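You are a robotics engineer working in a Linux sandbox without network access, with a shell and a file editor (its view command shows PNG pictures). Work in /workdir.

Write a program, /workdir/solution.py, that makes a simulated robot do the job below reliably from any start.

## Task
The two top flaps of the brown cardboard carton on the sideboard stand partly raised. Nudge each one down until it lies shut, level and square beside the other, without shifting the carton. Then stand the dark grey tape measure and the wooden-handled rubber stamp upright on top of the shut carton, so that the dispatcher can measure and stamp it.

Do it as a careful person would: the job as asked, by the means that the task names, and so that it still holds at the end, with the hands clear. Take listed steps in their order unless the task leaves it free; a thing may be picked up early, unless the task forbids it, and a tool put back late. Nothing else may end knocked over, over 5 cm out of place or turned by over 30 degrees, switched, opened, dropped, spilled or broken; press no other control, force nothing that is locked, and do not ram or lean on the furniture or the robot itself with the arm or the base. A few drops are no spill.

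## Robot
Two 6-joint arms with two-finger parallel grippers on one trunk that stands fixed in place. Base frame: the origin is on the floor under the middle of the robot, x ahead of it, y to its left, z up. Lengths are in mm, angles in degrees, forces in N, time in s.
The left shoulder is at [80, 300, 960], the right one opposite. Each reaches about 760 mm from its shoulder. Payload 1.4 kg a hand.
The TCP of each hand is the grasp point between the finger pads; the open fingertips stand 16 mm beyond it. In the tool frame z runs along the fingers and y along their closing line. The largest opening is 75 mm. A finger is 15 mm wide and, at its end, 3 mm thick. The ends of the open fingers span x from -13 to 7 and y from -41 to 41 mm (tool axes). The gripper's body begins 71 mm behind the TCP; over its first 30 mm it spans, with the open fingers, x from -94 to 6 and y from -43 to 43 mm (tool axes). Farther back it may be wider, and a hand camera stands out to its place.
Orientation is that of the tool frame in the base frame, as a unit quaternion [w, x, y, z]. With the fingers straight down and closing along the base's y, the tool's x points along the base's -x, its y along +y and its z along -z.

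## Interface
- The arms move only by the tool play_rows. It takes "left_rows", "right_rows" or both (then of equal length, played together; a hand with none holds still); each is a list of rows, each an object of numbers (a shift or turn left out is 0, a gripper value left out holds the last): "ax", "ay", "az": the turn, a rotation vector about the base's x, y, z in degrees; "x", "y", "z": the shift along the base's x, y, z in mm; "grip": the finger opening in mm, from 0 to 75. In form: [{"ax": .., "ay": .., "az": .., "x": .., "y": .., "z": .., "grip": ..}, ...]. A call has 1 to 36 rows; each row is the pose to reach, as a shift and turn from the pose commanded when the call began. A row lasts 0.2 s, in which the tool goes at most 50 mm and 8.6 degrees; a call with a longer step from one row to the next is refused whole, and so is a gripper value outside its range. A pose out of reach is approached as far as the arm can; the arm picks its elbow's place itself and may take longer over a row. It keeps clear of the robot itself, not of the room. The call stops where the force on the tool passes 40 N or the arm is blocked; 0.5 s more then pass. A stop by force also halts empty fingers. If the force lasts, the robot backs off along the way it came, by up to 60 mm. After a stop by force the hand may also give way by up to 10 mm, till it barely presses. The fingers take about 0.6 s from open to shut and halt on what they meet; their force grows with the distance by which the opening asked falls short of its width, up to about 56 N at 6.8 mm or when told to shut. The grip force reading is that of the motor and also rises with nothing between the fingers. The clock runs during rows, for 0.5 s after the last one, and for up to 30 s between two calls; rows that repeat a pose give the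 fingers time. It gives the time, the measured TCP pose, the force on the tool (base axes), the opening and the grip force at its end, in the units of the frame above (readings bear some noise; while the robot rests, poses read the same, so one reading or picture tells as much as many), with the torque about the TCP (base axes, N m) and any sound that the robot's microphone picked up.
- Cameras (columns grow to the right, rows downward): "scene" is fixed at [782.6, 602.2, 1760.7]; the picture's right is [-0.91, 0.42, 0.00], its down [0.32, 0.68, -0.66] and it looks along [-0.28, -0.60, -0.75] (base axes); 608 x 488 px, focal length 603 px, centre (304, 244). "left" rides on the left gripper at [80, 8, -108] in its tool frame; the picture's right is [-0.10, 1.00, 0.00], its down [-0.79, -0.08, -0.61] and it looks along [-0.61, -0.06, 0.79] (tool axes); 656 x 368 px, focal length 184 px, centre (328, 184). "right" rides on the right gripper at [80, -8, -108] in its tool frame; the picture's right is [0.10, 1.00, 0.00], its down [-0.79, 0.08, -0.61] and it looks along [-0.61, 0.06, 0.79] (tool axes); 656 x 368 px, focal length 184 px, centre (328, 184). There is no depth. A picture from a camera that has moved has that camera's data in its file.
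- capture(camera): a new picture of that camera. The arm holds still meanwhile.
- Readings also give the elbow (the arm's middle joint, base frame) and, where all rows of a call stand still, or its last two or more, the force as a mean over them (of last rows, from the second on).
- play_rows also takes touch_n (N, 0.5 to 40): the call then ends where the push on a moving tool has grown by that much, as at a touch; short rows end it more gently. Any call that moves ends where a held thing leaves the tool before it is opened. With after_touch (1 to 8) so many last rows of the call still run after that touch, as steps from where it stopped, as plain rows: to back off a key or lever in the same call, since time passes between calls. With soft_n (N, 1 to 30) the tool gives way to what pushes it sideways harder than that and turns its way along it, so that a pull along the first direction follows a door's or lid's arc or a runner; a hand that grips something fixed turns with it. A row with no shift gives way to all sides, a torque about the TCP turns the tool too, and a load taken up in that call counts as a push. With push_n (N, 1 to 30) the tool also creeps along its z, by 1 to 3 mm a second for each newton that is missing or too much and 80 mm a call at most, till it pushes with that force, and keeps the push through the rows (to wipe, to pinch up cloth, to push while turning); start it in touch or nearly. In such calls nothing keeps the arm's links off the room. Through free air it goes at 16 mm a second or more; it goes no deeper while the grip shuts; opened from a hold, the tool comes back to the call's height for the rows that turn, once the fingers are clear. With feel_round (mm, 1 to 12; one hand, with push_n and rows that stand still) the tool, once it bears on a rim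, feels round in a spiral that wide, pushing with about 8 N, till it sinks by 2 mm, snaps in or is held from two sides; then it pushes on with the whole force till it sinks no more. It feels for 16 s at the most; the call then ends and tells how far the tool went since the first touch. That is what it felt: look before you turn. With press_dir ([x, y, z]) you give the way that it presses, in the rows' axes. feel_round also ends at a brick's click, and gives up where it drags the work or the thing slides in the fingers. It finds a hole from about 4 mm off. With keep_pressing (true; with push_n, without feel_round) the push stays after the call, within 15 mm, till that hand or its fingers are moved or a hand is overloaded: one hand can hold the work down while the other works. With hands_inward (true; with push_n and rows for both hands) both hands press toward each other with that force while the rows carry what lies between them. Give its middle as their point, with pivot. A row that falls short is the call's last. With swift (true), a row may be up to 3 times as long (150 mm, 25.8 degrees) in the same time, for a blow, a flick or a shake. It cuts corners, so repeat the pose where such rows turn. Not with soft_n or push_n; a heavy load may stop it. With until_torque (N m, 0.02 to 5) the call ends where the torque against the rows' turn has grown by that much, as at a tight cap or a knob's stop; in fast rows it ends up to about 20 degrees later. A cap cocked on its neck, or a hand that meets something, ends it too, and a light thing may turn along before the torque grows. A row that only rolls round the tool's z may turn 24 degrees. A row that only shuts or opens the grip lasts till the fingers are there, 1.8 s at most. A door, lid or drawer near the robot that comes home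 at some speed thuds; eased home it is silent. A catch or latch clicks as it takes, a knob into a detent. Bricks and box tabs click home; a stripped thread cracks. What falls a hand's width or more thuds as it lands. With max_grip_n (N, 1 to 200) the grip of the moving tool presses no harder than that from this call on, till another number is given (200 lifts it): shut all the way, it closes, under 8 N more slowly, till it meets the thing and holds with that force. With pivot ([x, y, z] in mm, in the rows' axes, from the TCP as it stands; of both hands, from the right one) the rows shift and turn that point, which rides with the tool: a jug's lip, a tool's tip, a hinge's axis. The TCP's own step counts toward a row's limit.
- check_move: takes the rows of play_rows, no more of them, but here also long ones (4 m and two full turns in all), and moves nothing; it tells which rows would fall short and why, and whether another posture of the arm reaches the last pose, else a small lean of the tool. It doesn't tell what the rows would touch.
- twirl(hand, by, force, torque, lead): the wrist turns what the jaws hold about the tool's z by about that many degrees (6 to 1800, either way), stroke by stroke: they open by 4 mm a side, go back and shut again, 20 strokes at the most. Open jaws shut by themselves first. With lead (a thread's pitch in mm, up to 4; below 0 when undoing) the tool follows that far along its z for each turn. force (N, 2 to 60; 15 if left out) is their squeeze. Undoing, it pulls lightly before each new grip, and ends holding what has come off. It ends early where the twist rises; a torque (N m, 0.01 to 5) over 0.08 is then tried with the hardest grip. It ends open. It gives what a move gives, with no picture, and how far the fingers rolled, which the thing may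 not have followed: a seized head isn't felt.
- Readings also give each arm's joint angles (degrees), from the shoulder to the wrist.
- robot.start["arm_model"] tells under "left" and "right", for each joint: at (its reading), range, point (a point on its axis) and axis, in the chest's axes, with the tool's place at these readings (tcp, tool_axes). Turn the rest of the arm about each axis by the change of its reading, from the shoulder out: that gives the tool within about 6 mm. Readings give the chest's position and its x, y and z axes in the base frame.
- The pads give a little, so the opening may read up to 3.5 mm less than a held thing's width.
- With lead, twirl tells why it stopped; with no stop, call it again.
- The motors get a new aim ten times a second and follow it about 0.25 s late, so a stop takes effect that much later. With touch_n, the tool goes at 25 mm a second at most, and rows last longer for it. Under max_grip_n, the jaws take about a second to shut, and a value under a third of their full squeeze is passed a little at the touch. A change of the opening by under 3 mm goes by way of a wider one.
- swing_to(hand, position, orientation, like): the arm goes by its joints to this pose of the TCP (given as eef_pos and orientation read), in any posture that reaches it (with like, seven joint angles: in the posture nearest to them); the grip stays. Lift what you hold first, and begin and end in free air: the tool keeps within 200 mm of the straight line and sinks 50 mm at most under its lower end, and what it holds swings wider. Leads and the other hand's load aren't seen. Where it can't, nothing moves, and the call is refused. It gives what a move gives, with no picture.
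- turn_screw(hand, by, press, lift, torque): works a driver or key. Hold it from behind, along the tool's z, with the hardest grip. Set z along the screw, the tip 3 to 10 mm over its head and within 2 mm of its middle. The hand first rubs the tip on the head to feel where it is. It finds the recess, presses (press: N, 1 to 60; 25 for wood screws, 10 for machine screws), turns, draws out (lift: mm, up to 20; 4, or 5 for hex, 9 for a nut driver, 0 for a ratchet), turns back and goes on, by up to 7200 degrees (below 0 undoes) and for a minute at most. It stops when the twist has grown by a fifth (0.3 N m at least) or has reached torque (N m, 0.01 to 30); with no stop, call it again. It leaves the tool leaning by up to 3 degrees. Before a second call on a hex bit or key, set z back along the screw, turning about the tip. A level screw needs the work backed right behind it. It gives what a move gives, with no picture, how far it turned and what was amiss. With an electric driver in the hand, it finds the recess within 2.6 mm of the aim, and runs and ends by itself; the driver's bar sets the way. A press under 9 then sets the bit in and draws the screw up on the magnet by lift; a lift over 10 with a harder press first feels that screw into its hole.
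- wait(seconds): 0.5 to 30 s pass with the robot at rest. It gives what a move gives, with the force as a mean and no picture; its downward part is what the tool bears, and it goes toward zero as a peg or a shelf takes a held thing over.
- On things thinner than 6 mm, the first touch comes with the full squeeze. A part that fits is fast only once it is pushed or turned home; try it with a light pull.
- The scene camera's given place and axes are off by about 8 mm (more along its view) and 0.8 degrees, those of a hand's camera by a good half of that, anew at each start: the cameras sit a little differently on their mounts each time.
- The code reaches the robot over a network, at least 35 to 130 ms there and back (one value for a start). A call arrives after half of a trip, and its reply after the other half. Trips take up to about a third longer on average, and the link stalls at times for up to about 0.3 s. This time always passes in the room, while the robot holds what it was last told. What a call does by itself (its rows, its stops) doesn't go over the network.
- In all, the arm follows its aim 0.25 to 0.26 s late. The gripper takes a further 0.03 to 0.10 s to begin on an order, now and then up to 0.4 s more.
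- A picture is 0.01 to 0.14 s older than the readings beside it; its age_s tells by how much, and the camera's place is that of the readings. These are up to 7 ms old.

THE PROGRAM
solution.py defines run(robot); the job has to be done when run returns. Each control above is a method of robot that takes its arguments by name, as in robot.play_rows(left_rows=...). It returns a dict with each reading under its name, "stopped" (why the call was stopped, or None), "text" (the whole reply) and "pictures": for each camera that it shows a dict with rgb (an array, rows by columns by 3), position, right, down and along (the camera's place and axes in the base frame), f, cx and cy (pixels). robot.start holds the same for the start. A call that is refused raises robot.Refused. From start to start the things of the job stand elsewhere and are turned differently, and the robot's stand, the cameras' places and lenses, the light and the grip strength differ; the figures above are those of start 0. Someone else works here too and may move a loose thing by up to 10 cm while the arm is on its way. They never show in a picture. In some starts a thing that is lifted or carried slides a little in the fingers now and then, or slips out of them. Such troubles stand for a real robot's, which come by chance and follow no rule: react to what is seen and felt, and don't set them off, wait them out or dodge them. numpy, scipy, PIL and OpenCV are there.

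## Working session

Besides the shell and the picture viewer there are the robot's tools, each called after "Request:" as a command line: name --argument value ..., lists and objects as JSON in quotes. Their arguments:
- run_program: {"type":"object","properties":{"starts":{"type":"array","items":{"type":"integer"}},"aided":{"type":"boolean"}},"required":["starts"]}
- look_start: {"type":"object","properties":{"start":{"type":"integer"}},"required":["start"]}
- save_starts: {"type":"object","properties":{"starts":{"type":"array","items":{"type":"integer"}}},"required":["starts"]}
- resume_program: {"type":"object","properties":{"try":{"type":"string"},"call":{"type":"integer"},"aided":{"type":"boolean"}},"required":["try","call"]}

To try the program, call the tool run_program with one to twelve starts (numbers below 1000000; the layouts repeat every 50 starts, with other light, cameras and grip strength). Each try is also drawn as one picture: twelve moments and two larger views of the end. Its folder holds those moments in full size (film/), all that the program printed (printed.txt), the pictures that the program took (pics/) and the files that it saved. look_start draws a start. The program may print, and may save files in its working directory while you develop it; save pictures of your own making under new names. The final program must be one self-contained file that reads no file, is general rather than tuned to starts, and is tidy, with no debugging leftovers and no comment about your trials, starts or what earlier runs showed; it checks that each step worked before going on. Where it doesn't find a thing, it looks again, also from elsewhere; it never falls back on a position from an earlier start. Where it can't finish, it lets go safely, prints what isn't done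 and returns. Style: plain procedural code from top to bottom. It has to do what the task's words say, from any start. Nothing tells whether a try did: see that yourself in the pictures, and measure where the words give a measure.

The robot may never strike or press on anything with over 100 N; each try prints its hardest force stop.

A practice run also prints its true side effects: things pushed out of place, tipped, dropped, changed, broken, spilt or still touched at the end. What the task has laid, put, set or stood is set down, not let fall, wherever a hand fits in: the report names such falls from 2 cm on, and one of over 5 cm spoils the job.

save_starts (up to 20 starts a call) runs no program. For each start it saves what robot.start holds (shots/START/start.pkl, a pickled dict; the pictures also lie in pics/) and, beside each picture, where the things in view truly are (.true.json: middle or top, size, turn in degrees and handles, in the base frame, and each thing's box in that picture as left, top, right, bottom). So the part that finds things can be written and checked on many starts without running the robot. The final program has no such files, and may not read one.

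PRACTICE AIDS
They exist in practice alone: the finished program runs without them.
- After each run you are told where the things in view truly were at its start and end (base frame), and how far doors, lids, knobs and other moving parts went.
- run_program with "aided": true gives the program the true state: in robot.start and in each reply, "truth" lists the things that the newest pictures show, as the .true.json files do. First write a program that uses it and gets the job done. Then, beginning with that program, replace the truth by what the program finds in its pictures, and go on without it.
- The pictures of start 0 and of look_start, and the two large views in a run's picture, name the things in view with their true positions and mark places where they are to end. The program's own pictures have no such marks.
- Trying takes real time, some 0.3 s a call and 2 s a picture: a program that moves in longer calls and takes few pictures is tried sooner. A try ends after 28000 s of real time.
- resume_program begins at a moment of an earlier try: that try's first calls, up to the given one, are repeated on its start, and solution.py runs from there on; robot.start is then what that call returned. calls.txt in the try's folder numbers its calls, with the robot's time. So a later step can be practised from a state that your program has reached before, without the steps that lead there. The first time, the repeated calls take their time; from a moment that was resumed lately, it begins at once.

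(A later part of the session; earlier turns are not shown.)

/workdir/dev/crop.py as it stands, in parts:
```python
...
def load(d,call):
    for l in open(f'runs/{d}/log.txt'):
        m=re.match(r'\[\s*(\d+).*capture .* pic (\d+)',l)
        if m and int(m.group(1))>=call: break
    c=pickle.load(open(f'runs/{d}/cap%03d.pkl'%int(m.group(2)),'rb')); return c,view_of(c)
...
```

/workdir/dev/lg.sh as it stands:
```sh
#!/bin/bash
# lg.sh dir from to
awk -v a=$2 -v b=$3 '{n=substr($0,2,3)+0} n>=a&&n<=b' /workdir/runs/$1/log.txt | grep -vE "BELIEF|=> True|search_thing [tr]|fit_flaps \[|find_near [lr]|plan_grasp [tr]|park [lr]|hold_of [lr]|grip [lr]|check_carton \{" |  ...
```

```bash
cd /workdir && sed -n 1,330p src/d_*.py
```

```text
# ---------------------------------------------------------------- looking

def take_view(rig, camera):
    view = make_view(camera, {**rig["reading"], "pictures": rig["robot"].capture(camera=camera)["pictures"]})
    view.update(rig["cameras"][camera])
    return view


def locate_hand(rig, hand, view):
    """Tell by the carton where the hand and its camera truly are, and correct the view for that."""
    carton, shift = rig["carton"], rig["error"][hand][0] * [0.5, 0.5, 0.8]
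    fit = best_of(fit_carton(view, carton - np.r_[shift + up * UP, 0, 0, 0], [3, 3, 6, 0.5, 0.5, 0.5],
                             ranges=(18, 14, 9, 6, 4, 3, 3)) for up in (0, -10, 10))
    view["sees_carton"] = fit.match > CARTON_MATCH and abs(carton[:3] - fit.pose[:3]).max() < 30
    shift = carton[:3] - fit.pose[:3] if view["sees_carton"] else shift
    rig["error"][hand] = shift, view["skew"]
    shift_view(view, shift)


def look(rig, camera):
    view = take_view(rig, camera)
    if camera in SIDE:
        locate_hand(rig, camera, view)
    return view


def go_to_lookout(rig, hand, heading):
    """Hold a hand where its camera looks over the sideboard, turned inward by the heading."""
    position = arm_base(hand) + rot(SIDE[hand] * 5 * UP) @ [245.0, 0.0, 165.0]
    travel(rig, hand, inverse(hand, *within_reach(hand, position, attitude(-SIDE[hand] * heading, 33.0))))


def survey(rig, heading):
    """Find the carton and the two things with all three cameras, and set the scene camera right by the carton."""
    scene = take_view(rig, "scene")
    scene["ground"] = ground_colour(scene, None)
    seen = search_carton(scene, [30.0, 30.0])
    if seen.match > CARTON_MATCH:
        rig["carton"] = np.r_[seen.pose[:2], TABLE, seen.pose[3:]]
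    poses, views = [], []
    for hand in SIDE:
        go_to_lookout(rig, hand, heading)
        view = take_view(rig, hand)
        view["ground"] = rig["cameras"][hand]["ground"] = ground_colour(view, rig["carton"])
        views.append(view)
        if rig["carton"] is None:
            fit = search_carton(view, [30.0, 30.0])
        else:
            fit = fit_carton(view, rig["carton"], [12, 12, 5, 0.7, 2, 2], ranges=(14, 12, 9, 6, 4, 3, 3))
        if fit.match > CARTON_MATCH:
            poses.append(fit.pose)
            rig["carton"] = np.r_[np.mean(poses, 0)[:2], TABLE, fit.pose[3:]]
    if rig["carton"] is None:
        return False
    seen = best_of([seen, fit_flaps(scene, rig["carton"], [30, 30, 6, 3])])
    if seen.match > CARTON_MATCH:
        rig["carton"][3:] = seen.pose[3:]
        turn_view(scene, rot(seen.turn))
        shift_view(scene, rig["carton"][:3] - seen.pose[:3])
    rig["cameras"]["scene"] = {key: scene[key] for key in ("eye", "pivot", "axes", "ground")}
    for hand, view in zip(SIDE, views):
        locate_hand(rig, hand, view)
    for name in PARTS:
        find_in(rig, views + [scene], name)
    return True


def check_carton(rig, flaps=False):
    """Bring the carton, and its flaps if asked, up to date by the scene camera. True unless it has moved."""
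    before, view = rig["carton"], look(rig, "scene")
    if flaps:
        fit = fit_flaps(view, before, [6, 6, 0.1, 2], 0.01)
    else:
        fit = fit_carton(view, before, [6, 6, 0.1, 2, 1, 1], 0.01)
    if fit.match < CARTON_MATCH + 0.15:
        other = search_carton(view, before[4:], 0.01)
        fit = other if other.match > fit.match + 0.1 and other.support > fit.support else fit
    if fit.match < CARTON_MATCH:
        return True
    carton = np.r_[fit.pose[:2], TABLE, fit.pose[3:]]
    if abs(wrap(carton[3] - before[3])) > 90:
        carton = np.r_[carton[:3], carton[3] + 180, carton[5], carton[4]]
    stayed = length(carton[:2] - before[:2]) < 10 and abs(wrap(carton[3] - before[3])) < 4
    rig["carton"] = np.r_[(before if stayed else carton)[:4], (carton if flaps else before)[4:]]
    return stayed


def rests_of(rig, name):
    """The ways in which a thing may be resting: once it has been handled, it may have fallen over."""
    return RESTS[name] if name in rig["released"] else (UPRIGHT,)


def find_near(rig, camera, name, reach):
    """Find a thing within reach of where it was."""
    view, expected = look(rig, camera), rig["things"][name]
    spots = spots_near(expected, reach, max(4.0, reach / 16))
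    fit = search_thing(view, name, rig["carton"], spots, rests_of(rig, name), expected)
    moved = length(fit.pose[:3] - expected[:3]) > 25 or rest_of(fit.pose) != rest_of(expected)
    found = fit.match > (SEARCH_MATCH if moved else NEAR_MATCH)[name]
    if found:
        rig["things"][name] = fit.pose
    return found


def find_in(rig, views, name):
    """Search each view all over and round the thing's last place. Keep what the other views bear out best."""
    carton, before = rig["carton"], rig["things"].get(name)
    regions = [resting_spots(carton)]
    if before is not None:
        regions.append(regions[0][np.argsort(length(regions[0][:, :2] - before[:2]))[:600]])
    best = SEARCH_MATCH[name]
    for view in views:
        for spots in regions:
            fit = search_thing(view, name, carton, spots, rests_of(rig, name))
            if fit.match < NEAR_MATCH[name]:
                continue
            near = spots_near(fit.pose, 24, 6)
            second = max(search_thing(other, name, carton, near, [rest_of(fit.pose)], fit.pose).match
                         for other in views if other is not view)
            far = before is not None and length(fit.pose[:2] - before[:2]) > 130
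            merit = fit.match + max(second - 0.5, -0.1 if second else 0) - 0.1 * far
            if merit > best:
                best, rig["things"][name] = merit, fit.pose
    return best > SEARCH_MATCH[name]


def find_anew(rig, name):
    """Draw both arms back and look for a thing with all cameras, from one lookout after another."""
    for heading in LOOKOUTS:
        for hand in SIDE:
            go_to_lookout(rig, hand, heading)
        check_carton(rig)
        if find_in(rig, [look(rig, camera) for camera in rig["cameras"]], name):
            return True
    return False


# ---------------------------------------------------------------- the flaps

def plan_nudge(rig, flap):
    """The hand, and its poses above the flap and with its lower fingertip on the shut flap."""
    carton, side = rig["carton"], 1 if flap == 4 else -1
    slope = np.radians(np.clip(carton[flap], 0, 60))
    lever = 0.66 * FLAP * np.cos(slope)
    rise = FLAP * np.sin(slope) + 22
    along, veer, tilt, roll, ease = grid(np.arange(-110.0, 111, 22), [-30, -15, 0, 15, 30], np.arange(36.0, 85, 4),
                                         [-95, -75, -55, 55, 75, 95], [0, 8, 16])
    tips = on_carton(carton, along, side * (HALF_WIDTH - lever), CARTON_HEIGHT)
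    finger = np.stack(np.broadcast_arrays(0.0, -np.sign(roll) * (WIDE / 2 + 3), 16.0), -1)[..., None]
    shut, half_shut = carton.copy(), carton.copy()
    shut[flap], half_shut[flap] = 0, carton[flap] / 2
    plans = []
    for hand in SIDE:
        heading, things = bearing(hand, tips) + veer, obstacles(rig, hand)[3:]
        low_axes, high_axes = attitude(heading, tilt, roll), attitude(heading, tilt + ease, roll)
        low, high = tips - (low_axes @ finger)[..., 0], tips + rise * UP - (high_axes @ finger)[..., 0]
        low_joints, high_joints = inverse(hand, low, low_axes), inverse(hand, high, high_axes)
        room = np.minimum(joint_room(low_joints), joint_room(high_joints))
        for sign in (-1, 1):
            k = np.flatnonzero((room > 1) & (np.sign(roll) == sign))
            if not len(k):
                continue
            balls = hand_balls(hand, WIDE)
            rest = balls[(balls[:, 1] * sign > 0) | (balls[:, 2] < -50)]
            above = clearance(hand, high_joints[k], balls, carton_boxes(carton) + things)
            midway = clearance(hand, 0.75 * low_joints[k] + 0.25 * high_joints[k], rest, carton_boxes(half_shut))
            below = clearance(hand, low_joints[k], rest, carton_boxes(shut) + things)
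            cost = (np.maximum(18 - above, 0) + 0.5 * np.maximum(15 - midway, 0) + np.maximum(20 - below, 0)
                    + 0.3 * np.maximum(10 - room[k], 0) + 0.1 * ease[k] + 0.03 * abs(along[k]) + 0.03 * tilt[k]
                    + 0.02 * abs(veer[k]))
            best = k[np.argmin(cost)]
            plans.append((cost.min(), hand, (high[best], high_axes[best]), (low[best], low_axes[best])))
    return min(plans, key=lambda plan: plan[0])[1:] if plans else None


def nudge_flap(rig, flap):
    """Press a flap down with one fingertip and ease it home."""
    plan = plan_nudge(rig, flap)
    if plan is None:
        return
    hand, high, (low, axes) = plan
    open_fingers(rig, hand, WIDE)
    if travel(rig, hand, inverse(hand, *high)) and trim(rig, hand, *high, 8.0) and check_carton(rig):
        look(rig, hand)
        low = as_read(rig, hand, low, axes)[0]
        if slide(rig, hand, low + 16 * UP, axes, 8.0) and lower_to_rest(rig, hand, axes, low[2] - 25, 0.8):
            rig["carton"][flap] = 0.0
        slide(rig, hand, *high, 20.0)
    park(rig, hand)


def open_flaps(rig):
    """The flaps that are not shut, the one nearer to the robot first."""
    hinges = carton_corners(rig["carton"])[[2, 8], 0]
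    return [flap for flap in 4 + np.argsort(hinges) if rig["carton"][flap] > SHUT_ANGLE]


def shut_flaps(rig):
    for _ in range(7):
        if not open_flaps(rig):
            break
        nudge_flap(rig, open_flaps(rig)[0])
        check_carton(rig, flaps=True)
    return not open_flaps(rig)


# ---------------------------------------------------------------- the two things

def stands_on_carton(rig, name):
    if name not in rig["things"] or rest_of(rig["things"][name]) != UPRIGHT:
        return False
    along, across, height = (rig["things"][name][:3] - rig["carton"][:3]) @ axes_of(rig["carton"])
    return abs(along) < HALF_LENGTH - 8 and abs(across) < HALF_WIDTH - 8 and abs(height - CARTON_HEIGHT) < 30


def is_placed(rig, name):
    """Whether a thing stands on the carton because it was set down there, and did not just fall on it."""
    return name in rig["placed"] and stands_on_carton(rig, name)


def tightness(gap):
    """What it costs to pass something by this gap."""
    return 0.3 * np.maximum(22 - gap, 0) ** 2 + 1e3 * (gap < 2)


def plan_places(rig, hand, name, height):
    """For each tilt in TILTS: the cost, foot and heading of the best place for a thing on the carton."""
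    along, across = grid(np.arange(-96.0, 97, 12), np.arange(-55.0, 56, 11))
    spots = on_carton(rig["carton"], along, across, CARTON_HEIGHT)
    cost = 0.02 * (np.maximum(abs(along) - 70, 0) ** 2 + np.maximum(abs(across) - 35, 0) ** 2)
    other = TAPE if name == STAMP else STAMP
    if other in rig["things"]:
        apart = length(spots - rig["things"][other][:3])
        cost += 0.2 * np.maximum(115 - apart, 0) + 1e3 * (apart < 80)
    if not stands_on_carton(rig, other):
        reach = length(spots - arm_base(other_hand(hand)))
        left_over = np.where(length(spots[:, None] - spots) > 110, reach, 1e3).min(1)
        cost += 0.06 * (left_over - reach.min()) + 0.3 * np.maximum(left_over - 600, 0) - 0.02 * (reach - reach.max())
    spot, veer = grid(np.arange(len(spots)), np.arange(-45.0, 46, 15))
    heading = bearing(hand, spots[spot]) + veer
    balls, boxes = hand_balls(hand, 60.0), obstacles(rig, hand, name)
    places = []
    for tilt in TILTS:
        axes = attitude(heading, tilt)
        joints = inverse(hand, spots[spot] + height * UP, axes)
        room = np.minimum(joint_room(joints), joint_room(inverse(hand, spots[spot] + (height + 25) * UP, axes)))
        total = np.where(room > 0, cost[spot] + 0.03 * abs(veer) + 0.3 * np.maximum(10 - room, 0), 1e4)
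        k = np.flatnonzero(room > 0)
        if len(k):
            total[k] += 0.5 * tightness(clearance(hand, joints[k], balls, boxes))
        best = np.argmin(total)
        places.append((total[best], spots[spot[best]], heading[best]))
    return places


def place_costs(places, tilt):
    """What each place costs a hand that took the thing with this tilt: any other tilt leans the thing."""
    lean = abs(TILTS - np.asarray(tilt)[..., None])
    return np.array([place[0] for place in places]) + 0.7 * lean + 0.1 * lean ** 2 + 1e3 * (lean > 18)


def plan_grasp(rig, name, earlier):
    """The best way to take a thing. It is direct if it serves to stand the thing on the carton.

    A lying thing is best taken from its top end. The tape measure then barely fits, so the fingers come in level.
    """
    thing = rig["things"][name]
    lying, plans = lies(thing), []
    for hand in SIDE:
        radial, square = bearing(hand, thing[:3]), thing[3] + 90 * lying
        if lying:
            veer, tilt, height = grid(wrap(square - radial + LYING_HEADINGS[name]), TILTS, LYING_GRASP_HEIGHT[name])
            askew = abs(wrap(radial + veer - square))
            width = np.full(len(veer), 66 if name == TAPE else 32)
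        else:
            veer, tilt, height = grid(np.r_[-88:89:4, wrap(square - radial, 180)], TILTS, GRASP_HEIGHTS[name])
            askew = abs(wrap(radial + veer - square, 180)) * (name == TAPE)
            width = 32 * np.cos(np.radians(askew)) + 62 * np.sin(np.radians(askew))
        heading = radial + veer
        positions, axes = grasp_point(thing, height), attitude(heading, tilt)
        lead = -38 * np.cross(axes[..., 1], UP) * (lying and name == TAPE)
        joints, lifted, behind = (inverse(hand, positions + shift, axes) for shift in (0, 20 * UP, 20 * UP + lead))
        room = np.minimum(joint_room(joints), joint_room(lifted))
        k = np.flatnonzero(room > 0)
        if not len(k):
            continue
        onward = place_costs(plan_places(rig, hand, name, GRASP_HEIGHTS[name][0]), tilt).min(1)
        direct = (askew < 13) & (onward < 500) & (rest_of(thing) == UPRIGHT)
        common = 0.5 * np.maximum(10 - room, 0) + 0.002 * veer ** 2 + (1.5 if lying else 0.05) * abs(tilt - 48)
        common += np.where(direct, onward + 0.5 * askew + 0.5 * (height - GRASP_HEIGHTS[name][0]),
                           60 + 40 * rig["turns"][name] + 0.4 * askew - 0.5 * height)
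        if earlier:
            common += 12 if hand != earlier["hand"] else np.minimum(0.2 * abs(wrap(heading - earlier["heading"])), 12)
        for opening in OPENINGS:
            slack = (opening - width[k]) / 2
            cost = common[k] + 0.2 * np.maximum(15 - slack, 0) ** 2 + 1e3 * (slack < 2)
            for pose in (joints, lifted, behind) if lying else (joints,):
                cost += tightness(clearance(hand, pose[k], hand_balls(hand, opening), obstacles(rig, hand, name)))
            best = k[np.argmin(cost)]
            plans.append({"cost": cost.min(), "hand": hand, "heading": heading[best], "height": height[best],
                          "position": positions[best] + lead[best], "axes": axes[best], "opening": opening,
                          "direct": direct[best]})
    return min((plan for plan in plans if plan["cost"] < 1e3), key=lambda plan: plan["cost"], default=None)


def stand_off(rig, hand, name, position, axes, far):
    """A pose behind and above a grasp, with a clear straight way to it: just off the thing, or far for a view."""
    back, up = (80, 62) if far else (22, 40)
    radial, ahead = rot(bearing(hand, position) * UP), axes[:, 2] * [1, 1, 0] / length(axes[:2, 2])
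    higher, farther, inward, lean = grid(up * np.arange(0.0, 1.1, 0.25), [-back, -back / 2, 0, 20, 40],
                                         [0, 20, 40] if far else [0], np.arange(0.0, 21, 4))
    positions = (position + (up + higher)[:, None] * UP - (back + farther)[:, None] * ahead
                 - inward[:, None] * radial[:, 0])
    leant = rot(-lean[:, None] * radial[:, 1]) @ axes
    start, joints = inverse(hand, position, axes), inverse(hand, positions, leant)
    balls, boxes = hand_balls(hand, opening_of(rig, hand)), obstacles(rig, hand, name)
    cost = tightness(clearance(hand, joints, balls, obstacles(rig, hand) if far else boxes) - 5)
    for share in (0.25, 0.5, 0.75):
        cost += 0.5 * tightness(clearance(hand, start + share * (joints - start), balls, boxes))
    positions, leant = as_read(rig, hand, positions, leant)
    beyond = np.maximum(-joint_room(inverse(hand, positions, leant)), 0)
    best = np.argmin(cost + 0.3 * higher + 0.2 * abs(farther) + 0.25 * inward + lean + 200 * beyond)
    return positions[best], leant[best]


def go_to_view(rig, hand, name, position, axes, stride=40.0):
    """Bring the hand to where its camera sees the thing that it would hold at this pose."""
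    return travel(rig, hand, inverse(hand, *stand_off(rig, hand, name, position, axes, far=True)), stride)
```

```bash
cd /workdir && sed -n 331,640p src/d_*.py
```

```text
def alike(plan, other, distance, angle):
    return (plan["hand"] == other["hand"] and length(plan["position"] - other["position"]) < distance
            and length(rotvec(plan["axes"] @ other["axes"].T)) < angle)


def approach(rig, name):
    """Bring the open fingers round a thing, looking and planning anew at each stage. Gives the plan, or None."""
    plan = above = None
    for _ in range(7):
        earlier, plan = plan, plan_grasp(rig, name, plan)
        if plan is None or is_placed(rig, name):
            return None
        hand, position, axes = plan["hand"], plan["position"], plan["axes"]
        if above and alike(plan, earlier, 20, 12):
            break
        park(rig, other_hand(hand))
        if earlier and alike(plan, earlier, 45, 20):
            open_fingers(rig, hand, plan["opening"])
            above = stand_off(rig, hand, name, position, axes, far=False)
            arrived = travel(rig, hand, inverse(hand, *above), 20.0) and trim(rig, hand, *above, 5.0)
        else:
            above = None
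            arrived = go_to_view(rig, hand, name, position, axes)
            check_carton(rig)
        if not (arrived and find_near(rig, hand, name, 20.0 if above else 120.0)):
            return None
    else:
        return None
    open_fingers(rig, hand, plan["opening"])
    spot, pose = rig["things"][name][:3], as_read(rig, hand, position + 3 * UP, axes)
    arrived = slide(rig, hand, *pose) and trim(rig, hand, *pose, 5.0)
    if not (arrived and find_near(rig, hand, name, 20.0) and length(rig["things"][name][:3] - spot) < 25):
        slide(rig, hand, *above)
        return None
    trim(rig, hand, *as_read(rig, hand, grasp_point(rig["things"][name], plan["height"]), axes), 3.5)
    return plan


def let_go(rig, hand, name, hold):
    """Open the fingers and draw them back off the thing, to where the camera sees it."""
    position, axes = true_pose(rig, hand)
    rig["things"][name] = thing_at(position + axes @ hold[0], axes @ hold[1])
    rig["released"][name] = hand, position, axes
    open_fingers(rig, hand, np.clip(opening_of(rig, hand) + 22, 52, WIDE))
    slide(rig, hand, *stand_off(rig, hand, name, position, axes, far=False), 12.0)
    go_to_view(rig, hand, name, position, axes, 25.0)


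def set_down(rig, hand, position, axes):
    """From well above, lower what the hand holds till it rests, with the hand near that pose."""
    position, axes = as_read(rig, hand, position, axes)
    miss = position - pose_of(rig, hand)[0]
    if length(miss[:2]) > 6 and not slide(rig, hand, rig["aim"][hand][0] + miss * [1, 1, 0], axes):
        return False
    height = pose_of(rig, hand)[0][2] - position[2]
    if height > 20 and not slide(rig, hand, rig["aim"][hand][0] - (height - 16) * UP, axes, 6.0):
        return False
    return holds(rig, hand) and lower_to_rest(rig, hand, axes, position[2] - 30, 3.0) and holds(rig, hand)


def turn_in_place(rig, plan, name, hold, frame):
    """Set the thing down close by, turned and placed so that the next grasp is easy."""
    hand, thing = plan["hand"], rig["things"][name]
    rig["turns"][name] += 1
    foot, turned = thing_frame(thing)
    ground = hold[0] + hold[1] @ ((thing[:3] - foot) @ turned)
    dx, dy, turn = grid(np.arange(-45.0, 46, 15), np.arange(-60.0, 61, 15), np.arange(-90.0, 91, 6))
    spots = thing[:3] + np.stack([dx, dy, 0 * dx], -1)
    axes, boxes = rot(turn[:, None] * UP) @ frame, obstacles(rig, hand, name)
    cost = 0.15 * np.hypot(dx, dy) + 0.05 * abs(turn) + 1e3 * (spots[:, 0] < min(thing[0], 520))
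    for share, opening in ((0.35, 35.0), (0.7, 35.0), (1.0, 60.0)):
        between = rot(share * turn[:, None] * UP) @ frame
        joints = inverse(hand, thing[:3] + share * (spots - thing[:3]) - between @ ground + 10 * UP, between)
        cost += tightness(clearance(hand, joints, hand_balls(hand, opening), boxes))
        cost += 3 * np.maximum(-joint_room(joints), 0)
    cost += tightness(gaps(spots + 70 * UP, 38, boxes))
    if thing[2] > TABLE + CARTON_HEIGHT / 2:
        cost += tightness(-gaps(spots - 65 * UP, 0, boxes) - 30)
    veer = wrap(thing[3] + turn - bearing(hand, spots), 180) * (name == TAPE)
    joints = inverse(hand, spots + plan["height"] * UP, attitude(bearing(hand, spots) + veer, 57.0))
    cost += (0.3 * abs(veer) + 2 * np.maximum(8 - joint_room(joints), 0)
             + tightness(clearance(hand, joints, hand_balls(hand, WIDE), boxes) - 5))
    best = np.argmin(cost)
    position = spots[best] - axes[best] @ ground
    return (slide(rig, hand, *as_read(rig, hand, position + (20 + SAG) * UP, axes[best]))
            and set_down(rig, hand, position, axes[best]))


def carry(rig, hand, name, hold, position, axes):
    """Bring what the hand holds to well above a pose. False if it doesn't get there or is lost on the way."""
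    load = name, np.vstack([part[::3] for part in PARTS[name]]) @ hold[1].T + hold[0]
    over = within_reach(hand, *as_read(rig, hand, position + (35 + SAG) * UP, axes))
    return holds(rig, hand) and travel(rig, hand, inverse(hand, *over), 28.0, load) and holds(rig, hand)


def put_upright(rig, hand, name, hold):
    """Set a toppled thing down before the shoulder: upright, or else lying with its top end toward the arm.

    A tape measure that stood on its rim is leant so far that it settles on its side.
    """
    pitch = rest_of(rig["things"][name])[1]
    x, y, z, yaw, roll, lean = grid(np.arange(515.0, 636, 20), SIDE[hand] * np.arange(200.0, 381, 30), TABLE,
                                    np.arange(0.0, 360, 5), [50] if pitch else [0, 90], [-8, 0, 8, 20])
    spots = np.c_[x, y, z]
    feet, frames = thing_frame(np.c_[spots, yaw, roll, np.full(len(x), pitch)])
    axes = frames @ hold[1].T @ rot(lean[:, None] * [0, 1, 0])
    positions, boxes = feet - axes @ hold[0], obstacles(rig, hand, name)
    joints, lifted = inverse(hand, positions, axes), inverse(hand, positions + 45 * UP, axes)
    room = np.minimum(joint_room(joints), joint_room(lifted))
    k = np.flatnonzero(room > 0)
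    if not len(k):
        return False
    cost = np.where(roll, 100 + 0.5 * abs(wrap(yaw + pitch + 90 - bearing(hand, feet))), 1e3 * (lean > 8))
    cost += 2 * abs(lean) + 2 * np.maximum(8 - room, 0)
    cost += 0.03 * length(spots - rig["things"][name][:3]) + tightness(gaps(spots + 120 * UP, 85, boxes))
    for pose in (joints, lifted):
        cost[k] += tightness(clearance(hand, pose[k], hand_balls(hand, WIDE), boxes))
    best = k[np.argmin(cost[k])]
    pose = positions[best], axes[best]
    return cost[best] < 1e3 and carry(rig, hand, name, hold, *pose) and set_down(rig, hand, *pose)


def carry_to_carton(rig, plan, name, hold, frame):
    hand = plan["hand"]
    tilt, heading = np.degrees([np.arccos(-frame[2, 2]), np.arctan2(frame[1, 2], frame[0, 2])])
    for _ in range(3):
        places = plan_places(rig, hand, name, plan["height"])
        best = np.argmin(place_costs(places, tilt))
        _, foot, way = places[best]
        axes = attitude(way, tilt if abs(TILTS[best] - tilt) < 2 else TILTS[best]) @ attitude(heading, tilt).T @ frame
        position = foot - axes @ hold[0]
        if carry(rig, hand, name, hold, position, axes):
            if look(rig, hand)["sees_carton"] or check_carton(rig):
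                return set_down(rig, hand, position, axes)
        elif holds(rig, hand):
            check_carton(rig)
        else:
            break
    return False


def move_thing(rig, plan, name):
    """Take the thing between the fingers to the carton, or else to where it is easier to take. False if lost.

    hold is the thing's foot and its axes, in the tool's axes.
    """
    hand = plan["hand"]
    width = move_fingers(rig, hand, 0.0)
    rig["placed"].discard(name)
    (position, frame), thing = true_pose(rig, hand), rig["things"][name]
    if name == TAPE and width < 36 and not lies(thing):
        thing[3] += wrap(np.degrees(np.arctan2(frame[1, 2], frame[0, 2])) - thing[3], 180)
    (foot, turned), (aim, axes) = thing_frame(thing), rig["aim"][hand]
    hold = (foot - position) @ frame, frame.T @ turned
    hold[0][1] -= (grasp_point(thing, plan["height"]) - position) @ frame[:, 1]
    if not (holds(rig, hand) and slide(rig, hand, aim + (25 + SAG) * UP, axes) and holds(rig, hand)):
        done = False
    elif lies(thing) or (rest_of(thing) == ON_RIM and width < 38):
        done = put_upright(rig, hand, name, hold)
    elif plan["direct"] and width < 38:
        done = carry_to_carton(rig, plan, name, hold, frame)
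        if done:
            rig["placed"].add(name)
    else:
        done = turn_in_place(rig, plan, name, hold, frame)
    if not done and carry(rig, hand, name, hold, position, frame):
        set_down(rig, hand, position, frame)
    elif not done and holds(rig, hand):
        lower_to_rest(rig, hand, rig["aim"][hand][1], TABLE + 20, 3.0)
    let_go(rig, hand, name, hold)
    return done


def plan_drag(rig, name):
    """The hand, its pose with the fingertips on a thing's top, and a pull that draws the thing into the open."""
    spot, top = rig["things"][name][:3], np.vstack(thing_parts(name, rig["things"][name]))[:, 2].max()
    hand = "left" if spot[1] > 0 else "right"
    veer, tilt, way = grid(np.arange(-60.0, 61, 10), TILTS, np.arange(0.0, 360, 15))
    axes, pull = attitude(bearing(hand, spot) + veer, tilt), 90 * rot(way[:, None] * UP)[..., 0]
    positions, boxes = np.r_[spot[:2], top] - 16 * axes[..., 2], obstacles(rig, hand, name)
    if spot[2] < TABLE + CARTON_HEIGHT / 2:
        before, soon, after = (gaps(spot + share * pull + 120 * UP, 0, boxes) for share in (0, 0.3, 0.8))
    else:
        before, soon, after = (-gaps(spot + share * pull - 65 * UP, 0, boxes) for share in (0, 0.3, 0.8))
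    cost = 0.5 * length(spot + pull - [540, 280 * SIDE[hand], TABLE]) - after + 0.5 * tilt
    cost += 2e3 * ((soon < np.minimum(before, 50)) | (after < 40) | (spot[0] + pull[:, 0] < min(spot[0], 490)))
    for shift in (0, 30 * UP, pull / 2, pull):
        joints = inverse(hand, positions + shift, axes)
        cost += tightness(clearance(hand, joints, hand_balls(hand, 15.0), boxes)) + 2e3 * (joint_room(joints) < 0)
    best = np.argmin(cost)
    return (hand, positions[best], axes[best], pull[best]) if cost[best] < 900 else None


def drag_thing(rig, name):
    """Shift a thing that the fingers can't take as it is, with their tips on its top."""
    plan, spot = plan_drag(rig, name), rig["things"][name][:3]
    if plan is None:
        return
    hand, position, axes, pull = plan
    park(rig, other_hand(hand))
    if not (go_to_view(rig, hand, name, position, axes) and find_near(rig, hand, name, 40.0)):
        return
    open_fingers(rig, hand, 15.0)
    start, frame = as_read(rig, hand, position + rig["things"][name][:3] - spot, axes)
    if (travel(rig, hand, inverse(hand, *within_reach(hand, start + 20 * UP, frame)), 20.0)
            and trim(rig, hand, start + 12 * UP, frame, 3.5) and lower_to_rest(rig, hand, frame, start[2] - 20, 3.0)):
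        slide(rig, hand, rig["aim"][hand][0] + pull, frame, 6.0)
        rig["things"][name][:3] += 0.7 * pull
    raise_hand(rig, hand, start[2] + 35)
    open_fingers(rig, hand, WIDE)
    go_to_view(rig, hand, name, position + pull, axes)


def stand_on_carton(rig, name):
    """True once the thing has been seen standing on the carton."""
    seen = name in rig["things"] or find_anew(rig, name)
    for _ in range(9):
        if not seen or is_placed(rig, name):
            break
        plan = approach(rig, name)
        if plan:
            seen = move_thing(rig, plan, name) and find_near(rig, plan["hand"], name, 40.0)
        else:
            seen = is_placed(rig, name)
            if not stands_on_carton(rig, name) and plan_grasp(rig, name, None) is None:
                drag_thing(rig, name)
        seen = seen or find_anew(rig, name)
    return seen and stands_on_carton(rig, name)


def still_on_carton(rig, name):
    """Check on a thing by the scene camera or, where that leaves doubt, from close by."""
    placed = rig["things"][name]
    if find_near(rig, "scene", name, 20.0) and stands_on_carton(rig, name):
        return True
    rig["things"][name], seen = placed, False
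    if name in rig["released"]:
        hand, position, axes = rig["released"][name]
        seen = go_to_view(rig, hand, name, position, axes) and find_near(rig, hand, name, 40.0)
        park(rig, hand)
    return (seen or find_anew(rig, name)) and stands_on_carton(rig, name)


# ---------------------------------------------------------------- the job

def do_job(rig):
    """Gives a list of what is not done."""
    for hand in SIDE:
        raise_hand(rig, hand, TABLE + 100)
    if not any(survey(rig, heading) for heading in LOOKOUTS):
        return ["the carton was not found"]
    if not shut_flaps(rig):
        return ["a flap is not shut, so nothing was stood on the carton"]
    missing = [TAPE, STAMP]
    for _ in range(2):
        standing = [name for name in PARTS if name not in missing or stand_on_carton(rig, name)]
        for hand in SIDE:
            park(rig, hand)
        check_carton(rig, flaps=True)
        missing = [name for name in PARTS if not (name in standing and still_on_carton(rig, name))]
        if not missing:
            break
    not_done = [f"the {name} is not seen standing on the carton" for name in missing]
    return not_done + ["a flap is not shut"] if open_flaps(rig) else not_done


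def stand_clear(rig, hand):
    """Set down whatever the hand still holds and draw the arm back."""
    if holds(rig, hand):
        lower_to_rest(rig, hand, rig["aim"][hand][1], TABLE + 20, 3.0)
        open_fingers(rig, hand, WIDE)
        raise_hand(rig, hand, pose_of(rig, hand)[0][2] + 80)
    park(rig, hand)


def run(robot):
    rig = {
        "robot": robot,
        "reading": robot.start,
        "aim": {hand: read_pose(robot.start, hand) for hand in SIDE},  # the pose last commanded
        "error": {hand: (np.zeros(3), np.eye(3)) for hand in SIDE},  # from the pose as read to the true one
        "gripping": {hand: False for hand in SIDE},
        "cameras": {camera: {} for camera in (*SIDE, "scene")},  # what the survey learns of each
        "carton": None,
        "things": {},
        "released": {},  # for each thing, the hand that last let go of it, and its pose
        "placed": set(),  # the things last set down on the carton
        "turns": {name: 0 for name in PARTS},  # how often each was turned in place
    }
    try:
        not_done = do_job(rig)
    except robot.Refused as refusal:
        not_done = [f"the job was broken off, as the robot refused a move ({refusal})"]
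    for hand in SIDE:
        try:
            stand_clear(rig, hand)
        except robot.Refused:
            not_done.append(f"the {hand} hand could not be drawn back")
    for what in not_done:
        print(f"Not done: {what}.")
```

```bash
cd /workdir && dev/lg.sh 024_start4015 38 75 | cut -c1-220; ls runs/024_start4015 runs/024_start4015/film
```

```text
38 . r 7 -> [ 698.3 -262.4 1035.3] A(h14 t65 r-0) F [-9.1 -0.7 -3. ] o 75.1 
38 trim right [ 699.4 -259.5 1028.6] A(h14 t64 r0) 5.00
39 . r 2 -> [ 699.4 -260.8 1029.6] A(h14 t64 r0) F [-2.2 0.1 0. ] o 75.1 
39 look right
40 capture 'right'} pic 12
40 error ([ 2.2 -5.7 -14.2], R[-1.1 3.8 0.4])
40 look => {skew=R[-1.1 3.8 0.4] sees_carton=True}
40 search_thing => ([ 722.4 -258.3 921.9 15.5 -0. 0. ], [0. 0. 0.], 0.77, 38.23)
40 plan_grasp => {cost=11.35 hand=right heading=15.50 height=53.00 position=[ 722.4 -258.3 974.9] opening=75.00 direct=True}
41 . r 4 -> [ 716.6 -256.2 995.6] A(h15 t64 r0) F [-9.3 -0.9 -1. ] o 75.1 
41 trim right [ 720.1 -252.7 992.1] A(h15 t64 r0) 5.00
42 . r 2 -> [ 721.2 -252.8 994. ] A(h15 t64 r-0) F [ 4. -0.1 0.7] o 75.1 
42 look right
43 capture 'right'} pic 13
43 error ([ 2. -6.1 -14.4], R[-1.2 3.7 0.3])
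43 look => {skew=R[-1.2 3.7 0.3] sees_carton=True}
43 search_thing => ([ 721.2 -259.3 922.9 15.2 -0. 0. ], [ 0. 0. -0.], 0.71, 29.12)
43 trim right [ 719.2 -253.1 990.3] A(h15 t64 r0) 3.50
44 . r 2 -> [ 721. -253.1 988.7] A(h15 t64 r0) F [ 4. -0.8 2. ] o 75.1 
44 approach => {cost=11.35 hand=right heading=15.50 height=53.00 position=[ 722.4 -258.3 974.9] opening=75.00 direct=True}
44 move_thing {cost=11.35 hand=right heading=15.50 height=53.00 position=[ 722.4 -258.3 974.9] opening=75.00 direct=True} tape measure
44 move_fingers right 0.00
45 . r 2 -> [ 721.1 -253.5 988. ] A(h15 t64 r0) F [ 5.5 -0.7 0.8] o 32.0 
45 move_fingers => 32.00
46 . r 5 -> [ 713.7 -252.6 1010.1] A(h15 t61 r1) F [-11.3 -0.7 -5.2] o 32.0 
46 carry_to_carton {cost=11.35 hand=right heading=15.50 height=53.00 position=[ 722.4 -258.3 974.9] opening=75.00 direct=True} tape measure ([44.8 0.1 23.8], A(h-180 t60 
46 travel right [38.1 39. 31.6 42.7 88. -0.6] 28.00 (tape measure, arr(30, 3))
47 . r 18 -> [ 535. 61.3 1146.8] A(h36 t63 r-2) F [-10.2 -8.8 -10.8] o 32.0 
47 look right
48 capture 'right'} pic 14
48 error ([ 7.4 -10.1 -21.1], R[-3.6 2.5 0.6])
48 look => {skew=R[-3.6 2.5 0.6] sees_carton=True}
48 set_down right [ 538.3 59.3 1100.7] A(h37 t60 r-0)
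49 . r 2 -> [ 532.5 70.4 1134.7] A(h37 t62 r1) F [6.9 5.3 2.5] o 32.0 
49 lower_to_rest right A(h37 t64 r1) 1091.82 3.00
50 . r 4 -> [ 530.6 69.1 1140.3] A(h37 t62 r1) F [3.3 3.1 0.5] o 32.0 
51 . r 4 -> [ 529.7 69.5 1132.3] A(h37 t61 r1) F [7.3 5.7 3.3] o 32.0 
52 . r 4 -> [ 528.6 69.5 1128. ] A(h37 t60 r1) F [-3.6 -2.1 -4.9] o 32.0 
53 . r 4 -> [ 531.9 71.8 1122. ] A(h37 t60 r1) F [6.9 5.2 3.3] o 32.0 
54 . r 4 -> [ 532.6 72.8 1121.4] A(h37 t61 r1) F [6.4 5. 3.1] o 32.0 
55 . r 4 -> [ 532.2 72.6 1120.4] A(h37 t62 r1) F [5.9 4.2 4.6] o 32.0 
56 . r 4 -> [ 533. 73.3 1119.9] A(h37 t63 r1) F [7.9 5. 6.9] o 32.0 
57 . r 2 -> [ 531.7 72.1 1119.6] A(h37 t63 r1) F [-5.4 -6.3 -6.5] o 32.0 
57 let_go right tape measure ([44.8 0.1 23.8], A(h-180 t60 r180))
57 move_fingers right 54.00
58 . r 2 -> [ 531.9 72.2 1122.9] A(h37 t63 r1) F [-3.3 -3.1 -3.5] o 53.7 
58 move_fingers => 53.70
59 . r 5 -> [ 516. 58.1 1155.3] A(h37 t62 r1) F [ -9.5 -7.5 -10.8] o 53.7 
59 travel right [38.9 19.2 55.7 42.5 88.2 2.2] 25.00
60 . r 4 -> [ 469.4 24. 1174.6] A(h37 t62 r1) F [5.2 4.5 5.7] o 53.7 
60 let_go => None
60 look right
61 capture 'right'} pic 15
61 error ([ 6.9 -9.8 -18.9], R[-3.6 2.3 0.5])
61 look => {skew=R[-3.6 2.3 0.5] sees_carton=True}
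61 search_thing => ([ 527. 53.2 1053.9 36.9 0. -101. ], [-0. -0. -0.], 0.67, 23.30)
61 approach tape measure
61 plan_grasp => {cost=34.10 hand=right heading=36.90 height=53.00 position=[ 527. 53.2 1106.9] opening=75.00 direct=False}
61 travel left [ 0. -12. 80. 75. 90. 0.]
61 travel right [38.7 14.5 61.6 39.9 88.6 2.3] 40.00
62 . r 2 -> [ 457.4 14.4 1183.4] A(h37 t63 r1) F [3.8 3.2 4.2] o 53.7 
62 check_carton
62 look scene
63 capture 'scene'} pic 16
63 look => {}
63 look right
64 capture 'right'} pic 17
64 error ([ 6.9 -9.2 -19.2], R[-3.6 2.1 0.5])
64 look => {skew=R[-3.6 2.1 0.5] sees_carton=True}
64 search_thing => ([ 522.4 49. 1057.4 35.7 0. -101. ], [-0. 0. 0.], 0.63, 17.88)
64 plan_grasp => {cost=34.35 hand=right heading=35.69 height=53.00 position=[ 522.4 49. 1110.4] opening=75.00 direct=False}
64 travel left [ 0. -12. 80. 75. 90. 0.]
64 move_fingers right 75.00
65 . r 2 -> [ 457.4 14.5 1183.3] A(h37 t63 r2) F [3.7 2.5 4. ] o 74.8 
65 move_fingers => 74.80
65 travel right [38.8 26.8 48.6 40.7 87.6 3.1] 20.00
66 . r 4 -> [ 497. 44.4 1174.2] A(h36 t65 r2) F [-6.6 -5.2 -6.5] o 74.8 
66 trim right [ 497.6 45.4 1169.5] A(h36 t64 r2) 5.00
66 look right
67 capture 'right'} pic 18
67 error ([ 7.1 -9.2 -19.5], R[-3.5 2.2 0.5])
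67 look => {skew=R[-3.5 2.2 0.5] sees_carton=True}
67 search_thing => ([ 532. 59.3 1048.3 40. 0. -101. ], [-0. -0. -0.], 0.72, 30.15)
67 plan_grasp => {cost=34.98 hand=right heading=40.02 height=53.00 position=[ 532. 59.3 1101.3] opening=75.00 direct=False}
68 . r 6 -> [ 521.1 67.6 1131.9] A(h40 t64 r2) F [-4. -2.3 -1.5] o 74.8 
68 trim right [ 524.8 68.6 1123.8] A(h40 t64 r1) 5.00
69 . r 2 -> [ 524.7 68.5 1126. ] A(h40 t64 r2) F [-2.2 0. 1.7] o 74.8 
69 look right
70 capture 'right'} pic 19
70 error ([ 10.1 -1.6 -20.1], R[-3.4 2.4 0.4])
70 look => {skew=R[-3.4 2.4 0.4] sees_carton=True}
70 search_thing => ([ 548.5 77.3 1047.8 20.1 -0. -101. ], [-0. 0. 0.], 0.58, 11.27)
70 trim right [ 538.4 78.8 1120.9] A(h40 t64 r1) 3.50
71 . r 3 -> [ 537.3 78.2 1119.1] A(h40 t64 r1) F [-10. -7.5 -6.7] o 74.8 
71 approach => {cost=34.98 hand=right heading=40.02 height=53.00 position=[ 532. 59.3 1101.3] opening=75.00 direct=False}
71 move_thing {cost=34.98 hand=right heading=40.02 height=53.00 position=[ 532. 59.3 1101.3] opening=75.00 direct=False} tape measure
71 move_fingers right 0.00
72 . r 2 -> [ 537.8 78.4 1115.5] A(h40 t64 r1) F [-2.6 -2.5 0. ] o 32.0 
72 move_fingers => 32.00
73 . r 5 -> [ 534.7 76. 1137.6] A(h40 t63 r1) F [-10.9 -8.6 -11.3] o 32.0 
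73 put_upright right tape measure ([-12.5 -0. 33.3], A(h0 t41 r0))
73 travel right [ -7.6 29.8 71.7 49.1 150.4 3.6] 28.00 (tape measure, arr(30, 3))
74 . r 15 -> [ 516.3 -216.6 1036.1] A(h66 t62 r60) F [-0.7 0.2 -0.4] o 32.0 
74 set_down right [ 525.9 -215.4 970.6] A(h68 t60 r62)
75 . r 6 -> [ 517. -216.7 1006.3] A(h66 t62 r60) F [ 1.6 -0.2 -1.6] o 32.0 
75 lower_to_rest right A(h67 t64 r61) 960.73 3.00
runs/024_start4015:
calls.txt
cap001.pkl
cap002.pkl
cap003.pkl
cap004.pkl
cap005.pkl
cap006.pkl
cap007.pkl
cap008.pkl
cap009.pkl
cap010.pkl
cap011.pkl
cap012.pkl
cap013.pkl
cap014.pkl
cap015.pkl
cap016.pkl
cap017.pkl
cap018.pkl
cap019.pkl
cap020.pkl
cap021.pkl
cap022.pkl
cap023.pkl
cap024.pkl
cap025.pkl
cap026.pkl
cap027.pkl
cap028.pkl
cap029.pkl
cap030.pkl
cap031.pkl
cap032.pkl
cap033.pkl
cap034.pkl
cap035.pkl
cap036.pkl
cap037.pkl
cap038.pkl
cap039.pkl
cap040.pkl
cap041.pkl
cap042.pkl
cap043.pkl
cap044.pkl
cap045.pkl
cap046.pkl
film
film.png
log.txt
pics
printed.txt
solution.py

runs/024_start4015/film:
00_0s.png
01_28s.png
02_53s.png
03_80s.png
04_102s.png
05_124s.png
06_156s.png
07_183s.png
08_221s.png
09_290s.png
10_344s.png
11_346s.png
```

```bash
cd /workdir && dev/lg.sh 024_start4012 38 50 | cut -c1-220; echo ....; dev/lg.sh 024_start4012 100 122 | cut -c1-220
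```

```text
38 capture 'right'} pic 12
38 error ([ 2. -0.6 -5.3], R[0.3 0.9 0.6])
38 look => {skew=R[0.3 0.9 0.6] sees_carton=True}
38 search_thing => ([ 589.6 -131.8 920.9 126.9 -0. -0. ], [-0. 0. -0.], 0.76, 36.68)
38 plan_grasp => {cost=17.24 hand=right heading=-42.38 height=45.00 position=[ 589.6 -131.8 965.9] opening=75.00 direct=True}
39 . r 5 -> [ 586.2 -130.5 980.8] A(h-43 t58 r1) F [-4.4 -3.1 -0.9] o 74.9 
39 trim right [ 587.6 -131.1 974.2] A(h-43 t58 r0) 5.00
40 . r 2 -> [ 588. -130.4 975.9] A(h-43 t58 r1) F [1.8 2. 2.2] o 74.9 
40 look right
41 capture 'right'} pic 13
41 error ([ 4.8 1.9 -7.7], R[ 0.6 0.5 -0.3])
41 look => {skew=R[ 0.6 0.5 -0.3] sees_carton=True}
41 search_thing => ([ 595.6 -131.3 918. 127. -0. -0. ], [-0. 0. -0.], 0.68, 24.72)
41 trim right [ 590.8 -133.2 970.7] A(h-42 t58 r-0) 3.50
42 . r 2 -> [ 589.5 -133.8 968.2] A(h-42 t58 r-0) F [2.5 3.2 1.8] o 74.9 
42 approach => {cost=17.24 hand=right heading=-42.38 height=45.00 position=[ 589.6 -131.8 965.9] opening=75.00 direct=True}
42 move_thing {cost=17.24 hand=right heading=-42.38 height=45.00 position=[ 589.6 -131.8 965.9] opening=75.00 direct=True} tape measure
42 move_fingers right 0.00
43 . r 2 -> [ 590.3 -133.4 967.5] A(h-42 t58 r-0) F [-1.1 -0.5 -0.1] o 31.7 
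43 move_fingers => 31.70
44 . r 5 -> [ 590.7 -131.9 1007.5] A(h-42 t57 r0) F [ 1.1 -0.4 -0.2] o 0.3 STOP stopped in row 5 (right hand): the held thing left the tool; the commanded pose is now the
44 let_go right tape measure ([34.9 0.1 23. ], A(h-180 t57 r0))
44 move_fingers right 52.00
45 . r 2 -> [ 590.8 -131.9 1005.5] A(h-42 t57 r0) F [2. 2.1 0.7] o 52.5 
45 move_fingers => 52.50
46 . r 5 -> [ 583.7 -124.7 1039.3] A(h-38 t61 r7) F [5.9 3.3 2.9] o 52.5 
46 travel right [34.7 46.6 27.7 85.5 35.1 66.1] 25.00
47 . r 4 -> [ 525.7 -116.8 1069.8] A(h-41 t57 r1) F [2.8 1.5 1.4] o 52.5 
47 let_go => None
47 move_thing => False
47 find_anew tape measure
47 travel left [ 9.1 -16.7 87.1 78. 79.7 16.2]
48 . l 3 -> [ 308.2 319.7 1127.1] A(h-10 t33 r-0) F [3.5 0.3 5.1] o 74.9 
48 travel right [ -9.1 -16.7 87.1 78. 100.3 -16.2]
49 . r 13 -> [ 302.4 -321.3 1124.2] A(h9 t33 r-0) F [0.1 1.1 1.1] o 52.5 
49 check_carton
49 look scene
50 capture 'scene'} pic 14
50 look => {}
50 look left
....
100 . l 4 -> [ 613.6 124.3 1102. ] A(h-34 t54 r-1) F [ 8.5 -1.7 4.5] o 29.1 
101 . l 4 -> [ 613.3 124.7 1100. ] A(h-34 t54 r-1) F [0.7 0.2 1.1] o 29.1 
102 . l 4 -> [ 614.1 123.9 1098.2] A(h-34 t55 r-1) F [ 2.6 -0.4 4. ] o 29.1 
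103 . l 4 -> [ 614.4 123.4 1097.7] A(h-34 t55 r-0) F [ 4.2 -1. 4.6] o 29.1 
104 . l 4 -> [ 614.4 123. 1097.2] A(h-34 t56 r-0) F [ 5. -0.9 5.6] o 29.1 
105 . l 2 -> [ 615.1 123.1 1097.5] A(h-34 t56 r-0) F [-5.4 1.1 -2.3] o 29.1 
105 let_go left rubber stamp ([48.6 0.1 28.6], A(h-180 t57 r-164))
105 move_fingers left 52.00
106 . l 2 -> [ 613.3 123.2 1092.7] A(h-34 t55 r-1) F [-2.3 0.6 -0.8] o 52.0 
106 move_fingers => 52.00
107 . l 6 -> [ 596.6 132. 1133.3] A(h-34 t55 r-1) F [-2.4 -0.2 0. ] o 52.0 
107 travel left [-10.2 23.4 49.2 53.8 70.8 13.6] 25.00
108 . l 4 -> [ 552.4 163.4 1163.2] A(h-33 t57 r0) F [ 0.7 -0.8 0.2] o 52.0 
108 let_go => None
108 look left
109 capture 'left'} pic 29
109 error ([-2.3 -1.1 8.1], R[-0.4 1.4 -0.1])
109 look => {skew=R[-0.4 1.4 -0.1] sees_carton=False}
109 search_thing => ([ 612.8 116.3 1050.7 353.2 -0. 0. ], [ 0. -0. 0.], 0.26, -49.16)
109 find_near => False
109 find_anew rubber stamp
109 travel left [ 9.1 -16.7 87.1 78. 79.7 16.2]
110 . l 9 -> [ 307.4 317.2 1126. ] A(h-11 t34 r-1) F [-1. 0.7 -3. ] o 52.0 
110 travel right [ -9.1 -16.7 87.1 78. 100.3 -16.2]
111 . r 3 -> [ 308.2 -322.4 1125.4] A(h9 t33 r-0) F [2.2 1. 3.2] o 53.8 
111 check_carton
111 look scene
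112 capture 'scene'} pic 30
112 look => {}
112 look left
113 capture 'left'} pic 31
113 error ([-3.4 -0.8 7. ], R[ 0. -3.9 0.7])
113 look => {skew=R[ 0. -3.9 0.7] sees_carton=True}
113 look right
114 capture 'right'} pic 32
114 error ([ 3.8 3.2 -2.2], R[ 0.7 -1.2 0.8])
114 look => {skew=R[ 0.7 -1.2 0.8] sees_carton=True}
114 look scene
115 capture 'scene'} pic 33
115 look => {}
115 find_in ({skew=R[ 0. -3.9 0.7] sees_carton=True}, {skew=R[ 0.7 -1.2 0.8] sees_carton=True}, {}) rubber stamp
115 search_thing => ([ 478. 86.2 1053.6 248. 90. 0. ], [ 0. 0. -0.], 0.30, -16.13)
115 search_thing => ([ 498.4 68.5 1049.5 255.8 90. -0. ], [-0. -0. 0.], 0.29, -13.02)
115 search_thing => ([ 577.7 86.1 1053.1 25.5 -0. -0. ], [-0. 0. -0.], 0.78, 26.56)
115 search_thing => ([ 565.9 86.7 1055.3 163.4 -0. 0. ], [-0. -0. 0.], 0.17, -2.32)
115 search_thing => ([ 619.1 89.2 1054.9 46.1 0. -0. ], [-0. 0. -0.], 0.36, -20.91)
115 search_thing => ([ 577.7 86.1 1053.1 25.5 -0. -0. ], [-0. 0. -0.], 0.78, 26.56)
115 search_thing => ([ 565.9 86.7 1055.3 163.4 -0. 0. ], [-0. -0. 0.], 0.17, -2.32)
115 search_thing => ([ 619.1 89.2 1054.9 46.1 0. -0. ], [-0. 0. -0.], 0.36, -20.91)
115 search_thing => ([ 615. 117.9 1049.6 165.2 0. -0. ], [ 0. -0. 0.], 0.72, 45.29)
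115 search_thing => ([ 647.6 139.8 1056.8 14.4 0. 0. ], [-0. -0. 0.], 0.19, -1.61)
115 search_thing => ([ 607.5 119.2 1050.3 149.8 0. -0. ], [-0. 0. -0.], 0.68, 22.23)
115 search_thing => ([ 615. 117.9 1049.6 165.2 0. -0. ], [ 0. -0. 0.], 0.72, 45.29)
115 search_thing => ([ 647.6 139.8 1056.8 14.4 0. 0. ], [-0. -0. 0.], 0.19, -1.61)
115 search_thing => ([ 607.5 119.2 1050.3 149.8 0. -0. ], [-0. 0. -0.], 0.68, 22.23)
115 travel left [ 0. -12. 80. 75. 90. 0.]
116 . l 3 -> [ 336.9 298.9 1144.3] A(h-1 t36 r-1) F [-2.6 1.7 -6. ] o 52.0 
116 travel right [ -0. -12. 80. 75. 90. 0.]
117 . r 3 -> [ 335.1 -300.2 1145.3] A(h0 t37 r0) F [-2.8 -0.8 -4.4] o 53.8 
117 check_carton
117 look scene
118 capture 'scene'} pic 34
118 look => {}
118 fit_flaps => ([552.1 98.1 920. -8.6 -0.1 0. ], [ 0. 0. -0.], 0.85, 237.26)
118 find_near scene tape measure 20.00
118 look scene
119 capture 'scene'} pic 35
119 look => {}
119 search_thing => ([ 517.8 60.9 1048.7 38.8 -0. 0. ], [0. 0. 0.], 0.67, 21.80)
119 find_near scene rubber stamp 20.00
119 look scene
120 capture 'scene'} pic 36
120 look => {}
120 search_thing => ([ 616.2 117.5 1050.7 165.1 0. -0. ], [ 0. -0. -0.], 0.70, 40.32)
120 travel left [ 0. -12. 80. 75. 90. 0.]
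120 travel right [ -0. -12. 80. 75. 90. 0.]
```

```bash
cd /workdir && ls runs/024_start4015/pics | head -60 | tr '\n' ' ' && python3 -c "
import pickle, numpy as np, cv2
ims=[]
for n in (13,14,15,17):
    d=pickle.load(open(f'runs/024_start4015/cap{n:03d}.pkl','rb'))
    p=d['pictures'] if 'pictures' in d else d
    k=list(p)[0]
    im=np.array(p[k]['rgb'])[:,:,::-1].copy()
    im=cv2.resize(im[60:340,190:470],None,fx=2.2,fy=2.2,interpolation=cv2.INTER_CUBIC)
    cv2.putText(im,str(n),(10,30),0,1,(0,0,255),2)
    ims.append(im)
cv2.imwrite('/tmp/m.png',np.vstack([np.hstack(ims[:2]),np.hstack(ims[2:])]))
"
```

```text
000_left.json 000_left.png 000_right.json 000_right.png 000_scene.json 000_scene.png 003_scene.json 003_scene.png 005_left.json 005_left.png 007_right.json 007_right.png 011_scene.json 011_scene.png 012_left.json 012_left.png 027_scene.json 027_scene.png 029_scene.json 029_scene.png 030_left.json 030_left.png 043_scene.json 043_scene.png 045_scene.json 045_scene.png 046_right.json 046_right.png 049_right.json 049_right.png 053_right.json 053_right.png 060_right.json 060_right.png 075_right.json 075_right.png 078_scene.json 078_scene.png 079_right.json 079_right.png 083_right.json 083_right.png 086_right.json 086_right.png 109_right.json 109_right.png 112_scene.json 112_scene.png 113_right.json 113_right.png 116_right.json 116_right.png 120_right.json 120_right.png 140_right.json 140_right.png 143_scene.json 143_scene.png 144_right.json 144_right.png Traceback (most recent call last):
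  File "<string>", line 8, in <module>
    im=np.array(p[k]['rgb'])[:,:,::-1].copy()
                ~~~~^^^^^^^
TypeError: string indices must be integers, not 'str'
```

View /tmp/m.png

```text
The path /tmp/m.png does not exist. Please provide a valid path.
```

```bash
cd /workdir && python3 -c "
import numpy as np, cv2
ims=[]
for n in ('053','060','075','079'):
    im=cv2.imread(f'runs/024_start4015/pics/{n}_right.png')
    im=cv2.resize(im[60:340,190:470],None,fx=2.2,fy=2.2,interpolation=cv2.INTER_CUBIC)
    cv2.putText(im,n,(10,30),0,1,(0,0,255),2)
    ims.append(im)
cv2.imwrite('/tmp/m.png',np.vstack([np.hstack(ims[:2]),np.hstack(ims[2:])]))
"; sed -n 50,80p runs/024_start4015/calls.txt | cut -c1-220
```

```text
50 104.8 s play_rows
51 106.4 s play_rows
52 107.8 s play_rows
53 109.2 s play_rows
54 110.7 s play_rows
55 112.1 s play_rows
56 113.6 s play_rows
57 114.6 s play_rows
58 115.9 s play_rows
59 117.6 s play_rows
60 119.3 s play_rows
61 119.4 s capture
62 123.5 s play_rows
63 123.6 s capture
64 123.8 s capture
65 128.8 s play_rows
66 130.4 s play_rows
67 130.5 s capture
68 134.6 s play_rows
69 135.6 s play_rows
70 135.7 s capture
71 138.5 s play_rows
72 141.0 s play_rows
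73 142.6 s play_rows
74 146.7 s play_rows
75 148.6 s play_rows
76 150.0 s play_rows
77 151.4 s play_rows
78 152.8 s play_rows
79 154.3 s play_rows
80 155.7 s play_rows
```

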